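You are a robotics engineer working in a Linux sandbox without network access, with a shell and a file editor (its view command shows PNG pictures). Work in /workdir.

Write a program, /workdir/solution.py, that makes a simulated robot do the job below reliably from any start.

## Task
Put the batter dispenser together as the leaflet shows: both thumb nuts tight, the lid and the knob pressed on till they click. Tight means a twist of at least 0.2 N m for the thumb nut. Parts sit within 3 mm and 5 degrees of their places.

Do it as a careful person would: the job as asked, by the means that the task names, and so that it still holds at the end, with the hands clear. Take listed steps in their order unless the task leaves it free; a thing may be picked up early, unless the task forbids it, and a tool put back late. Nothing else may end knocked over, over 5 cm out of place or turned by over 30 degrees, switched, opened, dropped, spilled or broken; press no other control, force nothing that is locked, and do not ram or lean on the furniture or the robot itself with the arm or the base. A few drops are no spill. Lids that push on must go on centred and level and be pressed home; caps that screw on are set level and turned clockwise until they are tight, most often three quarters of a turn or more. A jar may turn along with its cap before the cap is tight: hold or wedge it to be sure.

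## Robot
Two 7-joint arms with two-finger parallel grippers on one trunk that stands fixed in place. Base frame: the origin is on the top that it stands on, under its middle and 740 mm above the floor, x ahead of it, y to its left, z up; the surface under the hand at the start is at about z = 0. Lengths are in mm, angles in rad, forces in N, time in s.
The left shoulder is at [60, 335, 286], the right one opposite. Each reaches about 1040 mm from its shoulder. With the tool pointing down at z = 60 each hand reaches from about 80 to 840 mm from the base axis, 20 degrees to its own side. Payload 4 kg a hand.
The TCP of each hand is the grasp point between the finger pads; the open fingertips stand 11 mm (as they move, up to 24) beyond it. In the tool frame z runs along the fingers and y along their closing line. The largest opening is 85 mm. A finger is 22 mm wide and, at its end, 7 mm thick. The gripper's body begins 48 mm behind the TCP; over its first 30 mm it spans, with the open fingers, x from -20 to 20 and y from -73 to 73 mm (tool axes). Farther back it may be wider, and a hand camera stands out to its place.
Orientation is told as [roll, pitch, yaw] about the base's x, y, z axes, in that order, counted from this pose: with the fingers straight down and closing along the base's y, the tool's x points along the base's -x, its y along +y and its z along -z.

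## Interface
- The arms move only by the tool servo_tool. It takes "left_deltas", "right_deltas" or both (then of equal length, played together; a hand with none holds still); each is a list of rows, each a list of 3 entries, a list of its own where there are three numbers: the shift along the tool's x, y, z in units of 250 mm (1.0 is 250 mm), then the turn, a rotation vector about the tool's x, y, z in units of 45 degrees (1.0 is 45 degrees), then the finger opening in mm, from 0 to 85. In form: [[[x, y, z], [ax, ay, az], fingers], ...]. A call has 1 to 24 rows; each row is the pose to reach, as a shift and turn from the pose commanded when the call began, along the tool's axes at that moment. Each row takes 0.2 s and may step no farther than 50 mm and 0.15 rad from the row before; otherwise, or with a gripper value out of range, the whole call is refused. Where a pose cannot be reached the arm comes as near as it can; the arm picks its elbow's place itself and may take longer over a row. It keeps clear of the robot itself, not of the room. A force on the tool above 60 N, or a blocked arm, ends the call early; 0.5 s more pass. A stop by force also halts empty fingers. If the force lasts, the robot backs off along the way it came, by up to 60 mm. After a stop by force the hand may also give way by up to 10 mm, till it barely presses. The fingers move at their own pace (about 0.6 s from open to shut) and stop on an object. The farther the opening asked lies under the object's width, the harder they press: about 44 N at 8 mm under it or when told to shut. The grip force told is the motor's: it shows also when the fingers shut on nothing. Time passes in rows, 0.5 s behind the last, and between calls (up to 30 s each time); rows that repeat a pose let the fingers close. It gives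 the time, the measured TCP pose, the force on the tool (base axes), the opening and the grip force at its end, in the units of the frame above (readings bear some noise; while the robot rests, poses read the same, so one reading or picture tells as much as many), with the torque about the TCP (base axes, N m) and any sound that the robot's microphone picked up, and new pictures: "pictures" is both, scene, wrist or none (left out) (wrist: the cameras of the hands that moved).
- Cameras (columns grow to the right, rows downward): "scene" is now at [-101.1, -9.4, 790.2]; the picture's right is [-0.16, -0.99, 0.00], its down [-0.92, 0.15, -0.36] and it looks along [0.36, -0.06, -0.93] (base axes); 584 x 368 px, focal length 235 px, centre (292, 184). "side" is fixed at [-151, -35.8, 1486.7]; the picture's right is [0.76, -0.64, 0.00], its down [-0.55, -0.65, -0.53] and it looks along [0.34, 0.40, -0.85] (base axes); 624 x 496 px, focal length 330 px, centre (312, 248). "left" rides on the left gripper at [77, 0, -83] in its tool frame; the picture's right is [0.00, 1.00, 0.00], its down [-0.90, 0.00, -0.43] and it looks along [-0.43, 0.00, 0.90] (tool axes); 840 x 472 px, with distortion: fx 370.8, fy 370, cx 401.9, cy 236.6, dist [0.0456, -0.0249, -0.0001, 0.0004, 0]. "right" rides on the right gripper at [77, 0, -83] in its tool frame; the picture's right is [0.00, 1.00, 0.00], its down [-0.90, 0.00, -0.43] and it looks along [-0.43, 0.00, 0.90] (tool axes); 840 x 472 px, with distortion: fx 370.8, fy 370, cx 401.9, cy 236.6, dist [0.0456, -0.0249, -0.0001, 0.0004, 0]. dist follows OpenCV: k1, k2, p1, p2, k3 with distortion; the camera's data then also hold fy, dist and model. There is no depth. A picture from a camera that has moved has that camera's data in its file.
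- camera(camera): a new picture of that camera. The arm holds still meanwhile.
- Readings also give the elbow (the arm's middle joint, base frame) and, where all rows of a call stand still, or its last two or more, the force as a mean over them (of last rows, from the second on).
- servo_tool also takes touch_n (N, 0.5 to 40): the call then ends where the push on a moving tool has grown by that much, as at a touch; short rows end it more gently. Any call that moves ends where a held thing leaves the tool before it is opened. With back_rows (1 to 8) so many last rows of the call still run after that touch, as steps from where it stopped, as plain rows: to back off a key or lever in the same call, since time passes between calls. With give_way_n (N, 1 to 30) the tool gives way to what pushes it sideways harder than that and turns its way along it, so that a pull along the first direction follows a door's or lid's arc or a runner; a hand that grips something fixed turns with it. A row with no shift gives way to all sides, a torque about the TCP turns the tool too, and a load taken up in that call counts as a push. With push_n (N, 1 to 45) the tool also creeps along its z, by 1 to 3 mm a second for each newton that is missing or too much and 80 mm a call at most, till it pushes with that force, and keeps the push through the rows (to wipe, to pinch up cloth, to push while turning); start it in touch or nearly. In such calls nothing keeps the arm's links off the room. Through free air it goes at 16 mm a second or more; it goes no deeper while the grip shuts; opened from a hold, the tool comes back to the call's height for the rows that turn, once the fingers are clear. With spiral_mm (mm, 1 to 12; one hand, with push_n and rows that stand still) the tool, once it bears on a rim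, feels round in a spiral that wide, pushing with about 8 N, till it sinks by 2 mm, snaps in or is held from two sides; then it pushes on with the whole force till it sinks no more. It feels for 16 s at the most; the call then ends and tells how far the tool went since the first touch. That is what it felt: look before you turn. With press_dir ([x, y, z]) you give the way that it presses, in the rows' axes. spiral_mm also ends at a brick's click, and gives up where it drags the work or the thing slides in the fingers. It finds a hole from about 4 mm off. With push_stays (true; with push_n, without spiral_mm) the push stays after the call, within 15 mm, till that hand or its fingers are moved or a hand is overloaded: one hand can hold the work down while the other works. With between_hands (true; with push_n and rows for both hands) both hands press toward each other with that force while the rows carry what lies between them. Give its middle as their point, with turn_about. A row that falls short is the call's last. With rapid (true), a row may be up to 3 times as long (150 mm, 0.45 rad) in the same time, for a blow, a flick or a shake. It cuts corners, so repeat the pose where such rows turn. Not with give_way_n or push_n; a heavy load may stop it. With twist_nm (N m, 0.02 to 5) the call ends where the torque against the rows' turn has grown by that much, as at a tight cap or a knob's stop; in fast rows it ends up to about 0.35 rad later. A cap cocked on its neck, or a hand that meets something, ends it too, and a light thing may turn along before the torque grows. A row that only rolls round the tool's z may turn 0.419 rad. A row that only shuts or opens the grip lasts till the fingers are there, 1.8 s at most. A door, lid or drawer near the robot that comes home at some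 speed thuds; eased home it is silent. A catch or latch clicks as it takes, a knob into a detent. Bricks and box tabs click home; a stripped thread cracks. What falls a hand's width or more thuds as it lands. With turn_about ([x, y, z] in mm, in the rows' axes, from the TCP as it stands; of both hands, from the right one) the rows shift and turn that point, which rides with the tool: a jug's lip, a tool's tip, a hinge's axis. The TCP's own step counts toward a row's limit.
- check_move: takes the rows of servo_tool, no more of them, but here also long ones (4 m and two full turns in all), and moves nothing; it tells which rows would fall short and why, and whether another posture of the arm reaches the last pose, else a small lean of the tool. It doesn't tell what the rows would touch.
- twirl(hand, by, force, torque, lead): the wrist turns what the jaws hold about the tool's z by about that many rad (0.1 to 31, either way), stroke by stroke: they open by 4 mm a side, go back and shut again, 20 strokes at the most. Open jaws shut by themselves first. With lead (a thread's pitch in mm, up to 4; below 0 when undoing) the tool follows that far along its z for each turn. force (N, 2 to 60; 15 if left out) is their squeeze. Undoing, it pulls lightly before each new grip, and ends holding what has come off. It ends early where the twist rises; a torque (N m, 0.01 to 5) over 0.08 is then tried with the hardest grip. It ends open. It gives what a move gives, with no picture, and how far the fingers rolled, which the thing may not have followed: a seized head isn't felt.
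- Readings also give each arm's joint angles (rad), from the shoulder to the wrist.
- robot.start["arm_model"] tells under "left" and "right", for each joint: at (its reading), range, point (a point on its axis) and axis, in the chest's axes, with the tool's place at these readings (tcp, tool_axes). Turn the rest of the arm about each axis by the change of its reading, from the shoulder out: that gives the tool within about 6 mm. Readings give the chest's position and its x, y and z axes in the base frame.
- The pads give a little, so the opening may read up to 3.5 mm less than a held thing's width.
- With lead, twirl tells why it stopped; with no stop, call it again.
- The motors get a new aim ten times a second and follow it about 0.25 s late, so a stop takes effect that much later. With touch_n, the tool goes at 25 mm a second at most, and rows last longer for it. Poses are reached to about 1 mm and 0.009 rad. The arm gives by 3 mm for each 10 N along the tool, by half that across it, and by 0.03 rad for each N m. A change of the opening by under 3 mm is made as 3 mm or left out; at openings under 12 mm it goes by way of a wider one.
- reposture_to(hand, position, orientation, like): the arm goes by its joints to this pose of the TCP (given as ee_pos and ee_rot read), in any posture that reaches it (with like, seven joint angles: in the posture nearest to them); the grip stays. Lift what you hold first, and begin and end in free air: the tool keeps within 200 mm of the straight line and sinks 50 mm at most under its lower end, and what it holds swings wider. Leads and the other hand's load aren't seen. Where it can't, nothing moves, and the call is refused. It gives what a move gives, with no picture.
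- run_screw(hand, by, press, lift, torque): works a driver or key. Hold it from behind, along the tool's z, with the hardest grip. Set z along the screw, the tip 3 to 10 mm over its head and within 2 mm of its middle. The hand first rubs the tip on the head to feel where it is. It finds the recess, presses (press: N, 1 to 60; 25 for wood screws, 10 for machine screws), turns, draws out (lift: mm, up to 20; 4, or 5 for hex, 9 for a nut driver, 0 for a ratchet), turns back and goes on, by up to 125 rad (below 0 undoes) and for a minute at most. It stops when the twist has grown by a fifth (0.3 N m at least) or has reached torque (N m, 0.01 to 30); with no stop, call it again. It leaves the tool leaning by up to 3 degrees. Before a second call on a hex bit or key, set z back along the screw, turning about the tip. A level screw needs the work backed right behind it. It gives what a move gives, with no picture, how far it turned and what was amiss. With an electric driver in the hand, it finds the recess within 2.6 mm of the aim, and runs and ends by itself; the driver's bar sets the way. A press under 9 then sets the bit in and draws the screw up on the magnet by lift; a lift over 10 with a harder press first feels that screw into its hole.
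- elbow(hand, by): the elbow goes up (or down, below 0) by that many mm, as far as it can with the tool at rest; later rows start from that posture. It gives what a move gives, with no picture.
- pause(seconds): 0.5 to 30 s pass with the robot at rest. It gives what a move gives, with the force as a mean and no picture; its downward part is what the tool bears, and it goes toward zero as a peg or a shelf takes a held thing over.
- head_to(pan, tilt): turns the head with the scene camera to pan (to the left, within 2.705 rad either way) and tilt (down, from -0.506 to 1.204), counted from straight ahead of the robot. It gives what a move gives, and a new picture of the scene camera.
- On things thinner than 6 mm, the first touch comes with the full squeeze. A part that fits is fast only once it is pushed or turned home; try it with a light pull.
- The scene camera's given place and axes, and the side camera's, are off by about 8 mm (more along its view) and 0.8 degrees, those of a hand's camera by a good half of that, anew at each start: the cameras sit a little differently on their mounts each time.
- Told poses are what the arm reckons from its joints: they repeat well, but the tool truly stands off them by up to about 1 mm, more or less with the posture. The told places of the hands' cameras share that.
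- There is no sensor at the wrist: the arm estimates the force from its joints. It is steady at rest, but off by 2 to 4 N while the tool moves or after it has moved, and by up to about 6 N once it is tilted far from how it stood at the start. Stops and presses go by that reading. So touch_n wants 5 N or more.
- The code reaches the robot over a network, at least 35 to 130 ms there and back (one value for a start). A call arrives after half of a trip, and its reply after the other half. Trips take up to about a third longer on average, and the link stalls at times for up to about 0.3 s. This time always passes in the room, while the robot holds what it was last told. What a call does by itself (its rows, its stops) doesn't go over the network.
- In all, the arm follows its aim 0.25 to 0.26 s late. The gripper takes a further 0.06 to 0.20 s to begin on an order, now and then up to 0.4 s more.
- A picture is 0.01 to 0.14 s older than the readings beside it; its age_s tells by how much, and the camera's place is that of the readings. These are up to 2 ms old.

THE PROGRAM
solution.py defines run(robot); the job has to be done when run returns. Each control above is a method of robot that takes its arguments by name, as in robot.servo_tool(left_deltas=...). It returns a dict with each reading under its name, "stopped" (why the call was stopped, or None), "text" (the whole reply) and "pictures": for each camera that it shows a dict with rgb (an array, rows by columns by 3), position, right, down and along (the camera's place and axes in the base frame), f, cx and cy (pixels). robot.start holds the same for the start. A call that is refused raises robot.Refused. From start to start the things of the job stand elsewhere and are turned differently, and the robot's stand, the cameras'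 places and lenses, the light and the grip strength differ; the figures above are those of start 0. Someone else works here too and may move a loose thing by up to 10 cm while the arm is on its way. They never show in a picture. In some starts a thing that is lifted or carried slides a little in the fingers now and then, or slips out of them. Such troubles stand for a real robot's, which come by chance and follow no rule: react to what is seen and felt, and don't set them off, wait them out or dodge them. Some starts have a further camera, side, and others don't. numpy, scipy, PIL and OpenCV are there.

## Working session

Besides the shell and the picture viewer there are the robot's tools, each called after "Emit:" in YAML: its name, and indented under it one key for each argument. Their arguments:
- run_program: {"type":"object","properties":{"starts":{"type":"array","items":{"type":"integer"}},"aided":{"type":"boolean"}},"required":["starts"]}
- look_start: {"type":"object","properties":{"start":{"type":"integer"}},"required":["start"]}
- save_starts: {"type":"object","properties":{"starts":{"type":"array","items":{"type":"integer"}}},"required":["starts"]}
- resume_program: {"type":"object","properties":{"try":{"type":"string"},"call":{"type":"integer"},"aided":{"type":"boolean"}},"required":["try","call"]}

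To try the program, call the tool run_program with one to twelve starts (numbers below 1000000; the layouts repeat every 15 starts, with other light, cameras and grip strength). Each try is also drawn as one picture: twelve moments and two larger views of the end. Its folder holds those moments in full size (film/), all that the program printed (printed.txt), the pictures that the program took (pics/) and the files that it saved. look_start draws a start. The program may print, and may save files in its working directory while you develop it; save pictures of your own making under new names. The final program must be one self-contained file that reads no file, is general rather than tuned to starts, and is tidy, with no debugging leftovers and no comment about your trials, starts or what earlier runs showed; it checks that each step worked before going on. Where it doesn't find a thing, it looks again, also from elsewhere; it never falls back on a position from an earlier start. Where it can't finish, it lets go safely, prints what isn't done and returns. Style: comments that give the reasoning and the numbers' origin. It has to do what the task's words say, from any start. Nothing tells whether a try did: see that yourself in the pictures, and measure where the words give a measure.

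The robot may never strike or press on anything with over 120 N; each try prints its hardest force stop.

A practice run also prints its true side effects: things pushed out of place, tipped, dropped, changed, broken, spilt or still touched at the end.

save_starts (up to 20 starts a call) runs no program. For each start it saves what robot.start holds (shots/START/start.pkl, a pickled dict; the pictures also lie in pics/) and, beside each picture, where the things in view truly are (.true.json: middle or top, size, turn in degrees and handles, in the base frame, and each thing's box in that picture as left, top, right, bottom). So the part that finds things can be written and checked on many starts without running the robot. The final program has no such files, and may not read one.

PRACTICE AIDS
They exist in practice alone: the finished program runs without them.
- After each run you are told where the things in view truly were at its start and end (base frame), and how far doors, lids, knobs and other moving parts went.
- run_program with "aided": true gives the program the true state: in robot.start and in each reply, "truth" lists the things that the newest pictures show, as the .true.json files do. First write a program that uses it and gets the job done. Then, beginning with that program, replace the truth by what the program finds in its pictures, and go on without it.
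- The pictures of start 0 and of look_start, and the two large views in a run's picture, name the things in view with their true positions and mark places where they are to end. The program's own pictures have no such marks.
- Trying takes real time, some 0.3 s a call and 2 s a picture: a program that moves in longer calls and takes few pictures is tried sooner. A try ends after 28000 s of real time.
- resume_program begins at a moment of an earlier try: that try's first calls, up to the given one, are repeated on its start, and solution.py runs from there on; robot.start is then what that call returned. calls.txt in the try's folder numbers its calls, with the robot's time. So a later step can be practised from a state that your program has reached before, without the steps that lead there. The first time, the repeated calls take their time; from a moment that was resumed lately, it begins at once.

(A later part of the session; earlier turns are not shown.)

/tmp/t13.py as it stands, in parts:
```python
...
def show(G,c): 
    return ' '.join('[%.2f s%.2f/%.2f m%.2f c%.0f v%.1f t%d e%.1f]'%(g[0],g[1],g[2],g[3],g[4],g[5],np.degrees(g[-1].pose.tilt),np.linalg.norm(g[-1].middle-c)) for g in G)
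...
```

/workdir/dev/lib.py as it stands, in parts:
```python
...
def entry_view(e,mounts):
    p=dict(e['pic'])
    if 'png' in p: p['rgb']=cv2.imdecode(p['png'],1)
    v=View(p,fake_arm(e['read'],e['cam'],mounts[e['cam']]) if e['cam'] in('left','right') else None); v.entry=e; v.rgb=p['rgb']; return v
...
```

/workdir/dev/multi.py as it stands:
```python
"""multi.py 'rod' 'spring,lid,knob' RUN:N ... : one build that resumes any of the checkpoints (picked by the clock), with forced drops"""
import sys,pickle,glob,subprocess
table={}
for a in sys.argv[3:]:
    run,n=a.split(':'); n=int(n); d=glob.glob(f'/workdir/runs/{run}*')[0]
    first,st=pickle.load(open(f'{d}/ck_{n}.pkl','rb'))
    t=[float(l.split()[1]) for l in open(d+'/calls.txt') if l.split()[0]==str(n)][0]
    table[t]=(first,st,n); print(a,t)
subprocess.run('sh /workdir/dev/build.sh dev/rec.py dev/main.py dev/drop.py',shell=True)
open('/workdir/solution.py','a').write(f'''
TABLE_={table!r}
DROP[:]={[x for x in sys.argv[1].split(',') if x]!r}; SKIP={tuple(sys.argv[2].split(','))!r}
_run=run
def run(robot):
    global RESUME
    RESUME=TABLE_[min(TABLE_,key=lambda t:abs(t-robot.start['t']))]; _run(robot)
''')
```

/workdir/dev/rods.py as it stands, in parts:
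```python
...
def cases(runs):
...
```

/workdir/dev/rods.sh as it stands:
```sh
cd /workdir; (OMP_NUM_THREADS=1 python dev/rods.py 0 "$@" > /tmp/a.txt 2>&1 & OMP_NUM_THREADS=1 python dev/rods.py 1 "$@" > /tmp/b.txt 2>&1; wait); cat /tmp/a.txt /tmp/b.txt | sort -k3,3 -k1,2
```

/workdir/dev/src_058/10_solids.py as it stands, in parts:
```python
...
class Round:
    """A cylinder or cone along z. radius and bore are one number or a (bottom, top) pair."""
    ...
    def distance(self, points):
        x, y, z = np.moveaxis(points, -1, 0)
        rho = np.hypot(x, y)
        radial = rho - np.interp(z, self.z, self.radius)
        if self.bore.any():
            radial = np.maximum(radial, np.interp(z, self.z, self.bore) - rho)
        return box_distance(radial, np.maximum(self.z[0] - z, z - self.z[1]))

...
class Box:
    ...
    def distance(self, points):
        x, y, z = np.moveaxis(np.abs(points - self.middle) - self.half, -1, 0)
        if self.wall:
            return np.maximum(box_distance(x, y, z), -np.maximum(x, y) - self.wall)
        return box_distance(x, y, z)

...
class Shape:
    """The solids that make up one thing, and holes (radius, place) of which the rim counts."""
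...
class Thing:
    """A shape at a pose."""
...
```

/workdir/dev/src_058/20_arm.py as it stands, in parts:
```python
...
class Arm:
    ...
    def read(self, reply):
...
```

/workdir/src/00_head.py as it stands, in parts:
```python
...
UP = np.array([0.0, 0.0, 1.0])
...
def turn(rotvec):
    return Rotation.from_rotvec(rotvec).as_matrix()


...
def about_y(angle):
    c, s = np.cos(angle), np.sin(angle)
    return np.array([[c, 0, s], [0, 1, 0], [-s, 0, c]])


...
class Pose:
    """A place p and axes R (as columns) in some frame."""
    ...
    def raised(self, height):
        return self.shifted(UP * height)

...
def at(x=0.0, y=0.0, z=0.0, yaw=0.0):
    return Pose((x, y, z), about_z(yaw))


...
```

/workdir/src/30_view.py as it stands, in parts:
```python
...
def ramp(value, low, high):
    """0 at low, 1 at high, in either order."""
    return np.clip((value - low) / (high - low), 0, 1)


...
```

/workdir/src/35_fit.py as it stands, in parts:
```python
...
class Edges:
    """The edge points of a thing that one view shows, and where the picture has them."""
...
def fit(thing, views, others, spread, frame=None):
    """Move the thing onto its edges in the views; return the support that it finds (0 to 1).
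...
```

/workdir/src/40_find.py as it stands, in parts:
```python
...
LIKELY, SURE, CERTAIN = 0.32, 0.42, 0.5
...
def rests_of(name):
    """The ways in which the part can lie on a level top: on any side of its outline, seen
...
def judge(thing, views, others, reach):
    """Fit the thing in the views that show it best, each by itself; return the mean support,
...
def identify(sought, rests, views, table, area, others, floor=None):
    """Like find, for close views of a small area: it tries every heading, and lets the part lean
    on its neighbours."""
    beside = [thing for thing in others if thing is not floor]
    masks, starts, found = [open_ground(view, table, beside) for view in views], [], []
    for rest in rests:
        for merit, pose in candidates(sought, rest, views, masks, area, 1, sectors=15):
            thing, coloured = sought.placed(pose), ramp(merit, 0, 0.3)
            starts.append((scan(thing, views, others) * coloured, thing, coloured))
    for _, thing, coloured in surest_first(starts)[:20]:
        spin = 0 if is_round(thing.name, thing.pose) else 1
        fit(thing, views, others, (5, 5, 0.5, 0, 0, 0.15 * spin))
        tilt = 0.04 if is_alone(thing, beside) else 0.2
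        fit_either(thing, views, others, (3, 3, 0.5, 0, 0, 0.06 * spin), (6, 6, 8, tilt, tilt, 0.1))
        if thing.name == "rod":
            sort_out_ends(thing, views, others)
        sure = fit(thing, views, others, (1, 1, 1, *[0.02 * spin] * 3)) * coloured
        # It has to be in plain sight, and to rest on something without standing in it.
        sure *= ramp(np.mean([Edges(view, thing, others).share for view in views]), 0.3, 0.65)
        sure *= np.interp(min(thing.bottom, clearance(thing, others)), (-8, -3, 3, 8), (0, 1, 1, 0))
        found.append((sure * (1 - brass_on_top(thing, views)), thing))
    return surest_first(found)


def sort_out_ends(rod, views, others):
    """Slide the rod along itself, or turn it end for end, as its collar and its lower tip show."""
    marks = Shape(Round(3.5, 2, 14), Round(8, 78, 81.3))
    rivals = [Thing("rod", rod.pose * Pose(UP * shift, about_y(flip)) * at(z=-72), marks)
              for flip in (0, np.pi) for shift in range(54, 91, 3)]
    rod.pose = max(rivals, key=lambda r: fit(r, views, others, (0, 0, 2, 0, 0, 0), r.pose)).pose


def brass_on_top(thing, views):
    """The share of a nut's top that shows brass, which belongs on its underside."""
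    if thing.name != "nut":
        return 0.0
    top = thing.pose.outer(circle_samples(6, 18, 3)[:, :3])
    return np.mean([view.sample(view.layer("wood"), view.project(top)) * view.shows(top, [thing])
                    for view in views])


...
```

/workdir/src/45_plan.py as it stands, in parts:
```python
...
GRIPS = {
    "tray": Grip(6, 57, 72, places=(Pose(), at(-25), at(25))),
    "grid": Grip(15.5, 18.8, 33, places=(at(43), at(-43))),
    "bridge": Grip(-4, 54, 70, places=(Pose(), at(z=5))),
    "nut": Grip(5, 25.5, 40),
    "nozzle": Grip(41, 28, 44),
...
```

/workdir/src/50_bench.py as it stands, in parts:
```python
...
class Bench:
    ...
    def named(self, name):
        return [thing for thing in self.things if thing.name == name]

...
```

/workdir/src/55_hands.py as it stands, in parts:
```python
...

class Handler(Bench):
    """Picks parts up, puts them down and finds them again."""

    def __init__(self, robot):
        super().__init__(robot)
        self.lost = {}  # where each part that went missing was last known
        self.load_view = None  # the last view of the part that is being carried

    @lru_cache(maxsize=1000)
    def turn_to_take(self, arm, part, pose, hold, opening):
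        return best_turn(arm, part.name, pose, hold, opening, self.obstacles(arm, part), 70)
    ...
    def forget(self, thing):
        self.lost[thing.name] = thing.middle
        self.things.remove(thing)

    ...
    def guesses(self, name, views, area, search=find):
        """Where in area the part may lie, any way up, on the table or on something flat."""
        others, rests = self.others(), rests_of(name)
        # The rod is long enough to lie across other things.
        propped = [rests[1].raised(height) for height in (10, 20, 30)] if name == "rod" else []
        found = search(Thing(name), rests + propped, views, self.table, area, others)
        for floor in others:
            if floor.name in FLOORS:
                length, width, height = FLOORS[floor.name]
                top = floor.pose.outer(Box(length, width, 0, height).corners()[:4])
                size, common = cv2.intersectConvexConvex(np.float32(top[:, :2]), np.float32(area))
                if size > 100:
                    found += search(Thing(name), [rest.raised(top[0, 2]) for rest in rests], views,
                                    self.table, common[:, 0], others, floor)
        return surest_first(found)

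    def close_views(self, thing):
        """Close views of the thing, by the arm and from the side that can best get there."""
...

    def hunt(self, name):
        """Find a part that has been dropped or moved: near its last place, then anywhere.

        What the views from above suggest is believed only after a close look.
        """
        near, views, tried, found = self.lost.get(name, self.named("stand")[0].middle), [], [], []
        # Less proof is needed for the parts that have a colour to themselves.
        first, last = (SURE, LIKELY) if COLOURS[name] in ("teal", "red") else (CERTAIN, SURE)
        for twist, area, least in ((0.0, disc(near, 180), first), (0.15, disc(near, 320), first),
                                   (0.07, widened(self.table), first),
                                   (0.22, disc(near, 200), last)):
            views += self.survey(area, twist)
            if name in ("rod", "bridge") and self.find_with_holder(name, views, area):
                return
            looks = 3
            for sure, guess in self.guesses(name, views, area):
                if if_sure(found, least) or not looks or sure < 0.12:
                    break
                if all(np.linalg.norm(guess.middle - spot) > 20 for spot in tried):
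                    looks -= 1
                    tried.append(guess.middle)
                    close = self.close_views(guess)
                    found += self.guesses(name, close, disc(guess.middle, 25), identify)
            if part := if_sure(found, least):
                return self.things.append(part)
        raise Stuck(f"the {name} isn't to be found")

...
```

```bash
cd /workdir; python - <<'E'
p='src/40_find.py'; s=open(p).read()
old=s[s.index('def sort_out_ends'):s.index('def brass_on_top')]
new='''def sort_out_ends(rod, views, others):
    """Slide the rod along itself, or turn it end for end, as its collar and its tips show.
    Returns how surely (0 to 1) it has a collar at all: any straight edge fits the rest of it."""
    collar = Round(8, 78, 81.3)
    marks = Shape(Round((1.5, 3.5), 0, 4), Round(3.5, 4, 14), collar,
                  Round(3.5, 134, 140), Round((3.5, 2.2), 140, 144))

    def slide(thing):
        return fit(thing, views, others, (0, 0, 2, 0, 0, 0), thing.pose)

    rod.pose = max((Thing("rod", rod.pose * Pose(UP * shift, about_y(flip)) * at(z=-72), marks)
                    for flip in (0, np.pi) for shift in range(54, 91, 3)), key=slide).pose
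    return ramp(slide(Thing("rod", rod.pose, Shape(collar))), 0.1, LIKELY)


'''
s=s.replace(old,new)
old='''        if thing.name == "rod":
            sort_out_ends(thing, views, others)
        sure = fit(thing, views, others, (1, 1, 1, *[0.02 * spin] * 3)) * coloured
'''
new='''        sure = sort_out_ends(thing, views, others) if thing.name == "rod" else 1
        sure *= fit(thing, views, others, (1, 1, 1, *[0.02 * spin] * 3)) * coloured
'''
assert old in s; s=s.replace(old,new); open(p,'w').write(s)

p='src/55_hands.py'; s=open(p).read()
old='''        # The rod is long enough to lie across other things.
        propped = [rests[1].raised(height) for height in (10, 20, 30)] if name == "rod" else []
'''
new='''        # The rod is long enough to lie across other things, or with one end on them.
        propped = [Pose(UP * height, turn((tilt, 0, 0))) for tilt, height in PROPS if name == "rod"]
'''
assert old in s; s=s.replace(old,new)
old='''

class Handler(Bench):'''
new='''# Ways in which the rod may be propped up: its tilt and the height of its lower tip.
PROPS = ((1.35, 3), (1.1, 3), (1.8, 36), (1.57, 19), (1.57, 34))


class Handler(Bench):'''
s=s.replace(old,new,1)
old='''                    close = self.close_views(guess)
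'''
new='''                    close = self.close_views(guess)
                    self.review(close, guess.middle)
'''
assert old in s; s=s.replace(old,new)
old='''    def hunt(self, name):'''
new='''    def review(self, views, point):
        """Forget the loose parts near the point that have gone: a falling one knocks them aside."""
        for thing in self.others():
            others = self.others(thing)
            if (thing.loose and thing.name in GRIPS and thing.distance(point) < 70 and views
                    and min(Edges(view, thing, others).share for view in views) > 0.7
                    and judge(copy(thing), views, others, 3) < LIKELY):
                self.forget(thing)

    def hunt(self, name):'''
s=s.replace(old,new); open(p,'w').write(s)
E
grep -n "def distance" -A8 src/10_solids.py | head -50; sh dev/rods.sh 063 064 065 066 067 068 062
```

```text
36:    def distance(self, points):
37-        x, y, z = np.moveaxis(points, -1, 0)
38-        rho = np.hypot(x, y)
39-        radial = rho - np.interp(z, self.z, self.radius)
40-        if self.bore.any():
41-            radial = np.maximum(radial, np.interp(z, self.z, self.bore) - rho)
42-        return box_distance(radial, np.maximum(self.z[0] - z, z - self.z[1]))
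43-
44-    def edges(self, eye, spacing):
--
72:    def distance(self, points):
73-        x, y, z = np.moveaxis(np.abs(points - self.middle) - self.half, -1, 0)
74-        if self.wall:
75-            return np.maximum(box_distance(x, y, z), -np.maximum(x, y) - self.wall)
76-        return box_distance(x, y, z)
77-
78-    def edges(self, eye, spacing):
79-        top, foot = np.split(self.corners(), 2)
80-        loops = [top, foot]
--
104:    def distance(self, points):
105-        return np.minimum.reduce([s.distance(s.place.inner(points)) for s in self.solids])
106-
107-    @lru_cache(maxsize=64)
108-    def skin(self, spacing):
109-        """Points all over the outside, at most spacing apart."""
110-        return np.vstack([solid.place.outer(solid.skin(spacing)) for solid in self.solids])
111-
112-    def edges(self, eye, spacing):
--
145:    def distance(self, points):
146-        return self.shape.distance(self.pose.inner(points))
147-
148-    def placed(self, pose):
149-        """A like thing at another pose."""
150-        twin = copy(self)
151-        twin.pose = pose
152-        return twin
153-
Still running in the background as job /tmp/bash_jobs.1000/f9ee6ce05b06 (pid 10838).
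```

```bash
tail -45 /tmp/bash_jobs.1000/f9ee6ce05b06/stdout
```

```text
153-
062 435 FALSE tilt 4 | 0.15 collar 0.45 err [-168.  204.  -49.] tilt 92 [] 28s
062 440 FALSE tilt 3 | 0.04 collar 0.23 err [-20.   8. -34.] tilt 94 [] 32s
067 429 FALSE tilt 87 | 0.20 collar 0.36 err [-95. 202.  81.] tilt 180 [] 28s
067 431 FALSE tilt 87 | 0.19 collar 0.16 err [-135.  162.   15.] tilt 93 [] 33s
067 465 FALSE tilt 87 | 0.04 collar 0.28 err [-164.  315.    3.] tilt 87 [] 29s
067 469 FALSE tilt 87 | 0.23 collar 0.18 err [-94. 394.  -2.] tilt 89 [] 17s
067 480 FALSE tilt 87 | 0.02 collar 0.16 err [-242.  394.   -7.] tilt 87 [] 24s
067 485 FALSE tilt 87 | 0.13 collar 0.28 err [-202.  366.   -5.] tilt 87 [] 28s
067 516 FALSE tilt 87 | 0.22 collar 0.20 err [  5. 521.  -0.] tilt 87 [] 16s
067 518 FALSE tilt 87 | 0.04 collar 0.24 err [ 55. 609.  70.] tilt 0 [] 14s
067 523 FALSE tilt 87 | 0.23 collar 0.22 err [-81. 407.  64.] tilt 4 [] 16s
067 529 FALSE tilt 87 | 0.17 collar 0.17 err [-92. 394.   2.] tilt 93 [] 15s
067 537 FALSE tilt 87 | 0.14 collar 0.16 err [  6. 523.  -1.] tilt 89 [] 12s
067 546 FALSE tilt 87 | 0.36 collar 0.24 err [-94. 393.  -1.] tilt 92 [] 15s
067 555 FALSE tilt 87 | 0.28 collar 0.24 err [-94. 393.  -2.] tilt 89 [] 15s
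067 563 FALSE tilt 87 | 0.03 collar 0.13 err [-238.  386.   -6.] tilt 89 [] 25s
067 574 FALSE tilt 87 | 0.07 collar 0.33 err [-143.  319.    4.] tilt 93 [] 38s
067 583 FALSE tilt 87 | 0.04 collar 0.17 err [-234.  380.   27.] tilt 63 [] 30s
067 605 FALSE tilt 87 | 0.06 collar 0.27 err [-183.  351.   65.] tilt 0 [] 34s
067 614 FALSE tilt 87 | 0.00 collar 0.00 err [ -1. 622.   4.] tilt 93 [] 10s
067 618 FALSE tilt 87 | 0.16 collar 0.17 err [-94. 394.  -3.] tilt 89 [] 15s
062 438 true tilt 4 | 0.19 collar 0.23 err [-22. -19. -34.] tilt 93 [] 37s
063 433 true tilt 80 | 0.57 collar 0.34 err [-1.  0. -1.] tilt 79 [] 24s
063 444 true tilt 80 | 0.56 collar 0.34 err [-1.  0.  1.] tilt 79 [] 24s
063 456 true tilt 80 | 0.55 collar 0.34 err [-1.  0.  1.] tilt 78 [] 25s
063 468 true tilt 80 | 0.54 collar 0.37 err [-1.  0.  1.] tilt 80 [] 26s
063 480 true tilt 80 | 0.52 collar 0.36 err [-1.  0. -1.] tilt 79 [] 26s
063 489 true tilt 80 | 0.54 collar 0.42 err [-0. -0.  1.] tilt 78 [] 28s
063 498 true tilt 80 | 0.55 collar 0.36 err [-1.  0.  1.] tilt 78 [] 27s
064 434 true tilt 80 | 0.55 collar 0.38 err [-0.  0. -0.] tilt 81 [] 54s
064 458 true tilt 87 | 0.57 collar 0.37 err [-0. -0.  2.] tilt 89 [] 26s
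065 398 true tilt 87 | 0.60 collar 0.42 err [ 0. -1. -0.] tilt 86 [] 26s
065 425 true tilt 87 | 0.50 collar 0.42 err [-0. -0. -0.] tilt 86 [] 23s
065 427 true tilt 87 | 0.52 collar 0.47 err [-0. -0. -1.] tilt 86 [] 21s
066 404 true tilt 76 | 0.51 collar 0.40 err [-0. -0. -0.] tilt 76 [] 52s
066 406 true tilt 76 | 0.51 collar 0.42 err [-0. -1.  0.] tilt 74 [] 50s
066 410 true tilt 76 | 0.51 collar 0.57 err [-0. -2.  1.] tilt 77 [] 26s
066 443 true tilt 87 | 0.55 collar 0.35 err [-1. -0. -0.] tilt 86 [] 24s
067 389 true tilt 87 | 0.37 collar 0.48 err [-1.  1. -0.] tilt 85 [] 26s
067 391 true tilt 87 | 0.41 collar 0.64 err [-1.  1. -1.] tilt 86 [] 23s
067 401 true tilt 87 | 0.31 collar 0.32 err [-5. -4. -1.] tilt 84 [] 29s
067 419 true tilt 87 | 0.40 collar 0.39 err [-2.  2. -3.] tilt 86 [] 26s
068 419 true tilt 76 | 0.57 collar 0.66 err [-1.  1. -2.] tilt 75 [] 42s
068 459 true tilt 76 | 0.65 collar 0.58 err [-1. -0.  0.] tilt 76 [] 41s
```

```bash
cd /workdir; cat > /tmp/e.py <<'E'
import sys; args=sys.argv; sys.argv=['x','0']
exec(open('/workdir/dev/rods.py').read())
for r,n,E,t,c in cases('063 064 065 066 067 068'.split()):
    st=E[-1]['state']; T=[Thing(nm,Pose(p,R)) for nm,p,R,l in st['things']]
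    V=[entry_view(e,{k:np.array(x) for k,x in st['mounts'].items()}) for e in E]
    for th in T:
        if th.name in('spring','knob','lid'):
            O=[x for x in T if x is not th]; sh=[Edges(v,th,O).share for v in V]
            if min(sh)>0.4:
                tw=copy(th); s=judge(tw,V,O,3); t2=copy(th); s2=fit(t2,V,O,(3,3,.5,0,0,0)); t3=copy(th); s3=fit(t3,V,O,(25,25,.5,0,0,0))
                print(r,n,th.name,'dist %.0f'%th.distance(c),np.round(sh,2),'judge %.2f fit %.2f wide %.2f'%(s,s2,s3),np.round(t3.middle-th.middle))
E
python /tmp/e.py | awk '$5<130'
```

```text
065 425 knob dist 42 [1. 1.] judge 0.76 fit 0.73 wide 0.73 [-2. -1.  0.]
065 427 knob dist 42 [1. 1.] judge 0.82 fit 0.81 wide 0.81 [-2. -1.  0.]
066 404 knob dist 127 [1. 1.] judge 0.81 fit 0.75 wide 0.75 [-0.  0. -0.]
066 406 knob dist 126 [1. 1.] judge 0.83 fit 0.82 wide 0.82 [-1. -0.  0.]
066 443 lid dist 98 [0.54 0.9 ] judge 0.81 fit 0.78 wide 0.78 [-0. -0.  0.]
067 389 spring dist 8 [1. 1.] judge 0.45 fit 0.33 wide 0.40 [-3. -4.  0.]
067 391 spring dist 2 [1. 1.] judge 0.49 fit 0.45 wide 0.76 [ 11. -14.   1.]
067 401 spring dist 10 [1. 1.] judge 0.46 fit 0.34 wide 0.40 [ 2. -1.  0.]
067 419 spring dist 20 [1. 1.] judge 0.44 fit 0.34 wide 0.47 [ 2. -5.  0.]
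```

```bash
cd /workdir; python - <<'E'
p='src/55_hands.py'; s=open(p).read()
s=s.replace("                    self.review(close, guess.middle)\n","")
s=s[:s.index("    def review(")]+s[s.index("    def hunt(self, name):"):]
old='''        others, rests = self.others(), rests_of(name)
'''
new='''        # A falling rod sweeps the light spring aside, so it may lie where that has stood.
        others, rests = self.others(*self.named("spring") * (name == "rod")), rests_of(name)
'''
assert old in s; s=s.replace(old,'''        # A falling rod sweeps the light spring aside, so it may lie where that has stood.
        swept = self.named("spring") if name == "rod" else []
        others, rests = self.others(*swept), rests_of(name)
'''); open(p,'w').write(s)
E
python dev/multi.py rod spring,lid,knob 061_start160:409 053_start156:378 053_start154:377 052_start144:365 052_start143:400 053_start148:404 052_start141:418 051_start130:363 >/dev/null; sed -i 's/^SKIP=.*//' /dev/null
```

```text
sed: couldn't edit /dev/null: not a regular file
```

Emit:
resume_program:
  try: "052_start143"
  call: 400
  aided: true

```text
start 143: the program ran to its end; ended at 2582 s after 380 calls; force stops 1, the hardest at 65 N; side effects: bd rod is still touched; picture: runs/069_start143/film.png
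truly, at the start (base frame, mm): dispenser stand middle [386.0, 203.0, 48.0], turned 55.0 degrees; drip tray middle [588.0, 269.0, 9.0], turned -29.0 degrees; drip grid middle [717.0, 467.0, 14.0], turned -131.0 degrees; bridge plate middle [519.0, 496.0, 18.0], turned 70.0 degrees; nozzle middle [93.0, 215.0, 30.0], turned -87.0 degrees; seal ring middle [524.0, 157.0, 4.0], turned -12.0 degrees; hopper middle [206.0, 298.0, 50.0], turned -45.0 degrees; strainer middle [85.0, -98.0, 14.0], turned 89.0 degrees; valve rod middle [334.0, -35.0, 72.0], turned 43.0 degrees; spring middle [228.0, 92.0, 16.0], turned 148.0 degrees; thumb nut middle [562.0, 374.0, 9.0], turned -62.0 degrees; thumb nut middle [304.0, 53.0, 9.0], turned 55.0 degrees; hopper lid middle [158.0, 33.0, 17.0], turned 143.0 degrees; lift knob middle [736.0, 329.0, 14.0], turned 180.0 degrees; leaflet middle [335.0, 591.0, 133.0], turned 50.0 degrees; drying block middle [302.0, -65.0, 15.0], turned 43.0 degrees
truly, at the end (base frame, mm): dispenser stand middle [385.0, 203.0, 48.0], turned 55.0 degrees; drip tray middle [384.0, 203.0, 25.0], turned 55.0 degrees; drip grid middle [385.0, 203.0, 34.0], turned -125.0 degrees; bridge plate middle [386.0, 204.0, 82.0], turned 55.0 degrees; nozzle middle [385.0, 205.0, 90.0], turned -47.0 degrees; hopper middle [385.0, 204.0, 154.0], turned -38.0 degrees; strainer middle [386.0, 204.0, 168.0], turned -171.0 degrees; valve rod middle [339.0, 217.0, 297.0], turned 143.0 degrees; spring middle [228.0, 92.0, 16.0], turned 148.0 degrees; thumb nut middle [432.0, 271.0, 95.0], turned -92.0 degrees; thumb nut middle [338.0, 136.0, 95.0], turned 148.0 degrees; hopper lid middle [158.0, 33.0, 17.0], turned 143.0 degrees; lift knob middle [736.0, 329.0, 14.0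], turned 180.0 degrees; leaflet middle [336.0, 563.0, 133.0], turned 50.0 degrees
rod: it left the fingers; trying again
rod: it left the fingers; trying again
rod: the hopper isn't where it was; trying again
rod: the left arm was stopped on its way; trying again
rod: the rod has just been moved; trying again
rod: the rod has just been moved; trying again
rod: it left the fingers; trying again
FAILED after 9 Shifted("the hopper isn't where it was")
real 1259 cpu 776 MB 818
```

Emit:
resume_program:
  try: "052_start144"
  call: 365
  aided: true

```text
start 144: the program ran to its end; ended at 1204 s after 61 calls; force stops 0; side effects: none; picture: runs/070_start144/film.png
truly, at the start (base frame, mm): dispenser stand middle [382.0, 182.0, 48.0], turned 45.0 degrees; drip tray middle [593.0, 206.0, 9.0], turned 37.0 degrees; drip grid middle [832.0, 361.0, 14.0], turned 24.0 degrees; bridge plate middle [525.0, 403.0, 18.0], turned 31.0 degrees; nozzle middle [260.0, 5.0, 30.0], turned 143.0 degrees; seal ring middle [707.0, 242.0, 4.0], turned 13.0 degrees; hopper middle [191.0, 98.0, 50.0], turned -71.0 degrees; strainer middle [55.0, -176.0, 14.0], turned -162.0 degrees; valve rod middle [386.0, -36.0, 72.0], turned 32.0 degrees; spring middle [498.0, 32.0, 16.0], turned 25.0 degrees; thumb nut middle [512.0, 86.0, 9.0], turned 25.0 degrees; thumb nut middle [485.0, -27.0, 9.0], turned -61.0 degrees; hopper lid middle [139.0, -46.0, 17.0], turned -43.0 degrees; lift knob middle [751.0, 503.0, 14.0], turned -65.0 degrees; drying block middle [348.0, -60.0, 15.0], turned 32.0 degrees; leaflet middle [389.0, 570.0, 133.0], turned 52.0 degrees
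truly, at the end (base frame, mm): dispenser stand middle [382.0, 182.0, 48.0], turned 45.0 degrees; drip tray middle [382.0, 182.0, 25.0], turned 46.0 degrees; drip grid middle [383.0, 181.0, 34.0], turned 45.0 degrees; bridge plate middle [383.0, 182.0, 82.0], turned 45.0 degrees; nozzle middle [383.0, 182.0, 90.0], turned 173.0 degrees; seal ring middle [383.0, 181.0, 100.0], turned -1.0 degrees; hopper middle [384.0, 181.0, 154.0], turned -38.0 degrees; strainer middle [383.0, 181.0, 168.0], turned 8.0 degrees; valve rod middle [383.0, 181.0, 178.0], turned -15.0 degrees; spring middle [532.0, 12.0, 16.0], turned 6.0 degrees; thumb nut middle [440.0, 240.0, 95.0], turned 43.0 degrees; thumb nut middle [324.0, 123.0, 95.0], turned -61.0 degrees; hopper lid middle [139.0, -46.0, 17.0], turned -43.0 degrees; lift knob middle [751.0, 503.0, 14.0], turned -65.0 degrees; leaflet middle [389.0, 570.0, 133.0], turned 52.0 degrees
rod: it left the fingers; trying again
ALL DONE
real 96 cpu 39 MB 162
```

Emit:
resume_program:
  try: "053_start148"
  call: 404
  aided: true

```text
start 148: the program ran to its end; ended at 1574 s after 171 calls; force stops 0; side effects: none; picture: runs/071_start148/film.png
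truly, at the start (base frame, mm): dispenser stand middle [408.0, 198.0, 48.0], turned 130.0 degrees; drip tray middle [567.0, 260.0, 9.0], turned 46.0 degrees; drip grid middle [709.0, 383.0, 14.0], turned -141.0 degrees; bridge plate middle [521.0, 396.0, 18.0], turned 56.0 degrees; nozzle middle [401.0, 31.0, 30.0], turned 155.0 degrees; seal ring middle [675.0, 264.0, 4.0], turned 148.0 degrees; hopper middle [168.0, 213.0, 50.0], turned 48.0 degrees; strainer middle [193.0, -133.0, 14.0], turned 120.0 degrees; valve rod middle [365.0, -50.0, 72.0], turned 18.0 degrees; spring middle [295.0, 81.0, 16.0], turned 11.0 degrees; thumb nut middle [614.0, 188.0, 9.0], turned 93.0 degrees; thumb nut middle [623.0, 66.0, 9.0], turned 87.0 degrees; hopper lid middle [137.0, 28.0, 17.0], turned 54.0 degrees; lift knob middle [840.0, 372.0, 14.0], turned -14.0 degrees; leaflet middle [317.0, 467.0, 133.0], turned 38.0 degrees; drying block middle [323.0, -64.0, 15.0], turned 18.0 degrees
truly, at the end (base frame, mm): dispenser stand middle [408.0, 198.0, 48.0], turned 130.0 degrees; drip tray middle [408.0, 198.0, 25.0], turned -49.0 degrees; drip grid middle [409.0, 198.0, 34.0], turned 131.0 degrees; bridge plate middle [409.0, 197.0, 82.0], turned -50.0 degrees; nozzle middle [409.0, 199.0, 90.0], turned -165.0 degrees; seal ring middle [409.0, 198.0, 100.0], turned 134.0 degrees; hopper middle [409.0, 199.0, 154.0], turned 24.0 degrees; strainer middle [409.0, 200.0, 168.0], turned -180.0 degrees; valve rod middle [409.0, 201.0, 178.0], turned 40.0 degrees; spring middle [295.0, 81.0, 16.0], turned 11.0 degrees; thumb nut middle [355.0, 260.0, 95.0], turned 68.0 degrees; thumb nut middle [461.0, 135.0, 95.0], turned 76.0 degrees; hopper lid middle [137.0, 28.0, 17.0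], turned 54.0 degrees; lift knob middle [840.0, 372.0, 14.0], turned -14.0 degrees; leaflet middle [317.0, 467.0, 133.0], turned 38.0 degrees
rod: it left the fingers; trying again
rod: no clear way for the left arm; trying again
rod: the rod has just been moved; trying again
ALL DONE
real 454 cpu 249 MB 268
```

Emit:
resume_program:
  try: "052_start141"
  call: 418
  aided: true

```text
start 141: the program ran to its end; ended at 1363 s after 55 calls; force stops 0; side effects: none; picture: runs/072_start141/film.png
truly, at the start (base frame, mm): dispenser stand middle [330.0, 166.0, 48.0], turned 44.0 degrees; drip tray middle [493.0, 307.0, 9.0], turned 67.0 degrees; drip grid middle [718.0, 361.0, 14.0], turned 40.0 degrees; bridge plate middle [370.0, 432.0, 18.0], turned 47.0 degrees; nozzle middle [-36.0, -106.0, 30.0], turned -10.0 degrees; seal ring middle [544.0, 151.0, 4.0], turned 104.0 degrees; hopper middle [118.0, 156.0, 50.0], turned 64.0 degrees; strainer middle [49.0, -198.0, 14.0], turned 74.0 degrees; valve rod middle [286.0, -92.0, 72.0], turned 39.0 degrees; spring middle [357.0, 8.0, 16.0], turned 1.0 degrees; thumb nut middle [440.0, 108.0, 9.0], turned -3.0 degrees; thumb nut middle [511.0, 467.0, 9.0], turned 142.0 degrees; hopper lid middle [169.0, -46.0, 17.0], turned -44.0 degrees; lift knob middle [614.0, 353.0, 14.0], turned -45.0 degrees; leaflet middle [251.0, 529.0, 133.0], turned 45.0 degrees; wooden rest middle [370.0, 432.0, 7.0], turned 47.0 degrees
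truly, at the end (base frame, mm): dispenser stand middle [330.0, 166.0, 48.0], turned 44.0 degrees; drip tray middle [330.0, 166.0, 25.0], turned 44.0 degrees; drip grid middle [331.0, 167.0, 34.0], turned -136.0 degrees; bridge plate middle [331.0, 166.0, 82.0], turned 44.0 degrees; nozzle middle [331.0, 166.0, 90.0], turned 127.0 degrees; seal ring middle [331.0, 165.0, 100.0], turned 81.0 degrees; hopper middle [331.0, 166.0, 154.0], turned 44.0 degrees; strainer middle [331.0, 165.0, 168.0], turned -143.0 degrees; valve rod middle [331.0, 165.0, 178.0], turned -34.0 degrees; spring middle [396.0, -3.0, 16.0], turned 17.0 degrees; thumb nut middle [389.0, 223.0, 95.0], turned -15.0 degrees; thumb nut middle [271.0, 109.0, 95.0], turned 51.0 degrees; hopper lid middle [169.0, -46.0, 17.0], turned -44.0 degrees; lift knob middle [614.0, 353.0, 14.0], turned -45.0 degrees; leaflet middle [251.0, 529.0, 133.0], turned 45.0 degrees
rod: it left the fingers; trying again
ALL DONE
real 91 cpu 39 MB 161
```

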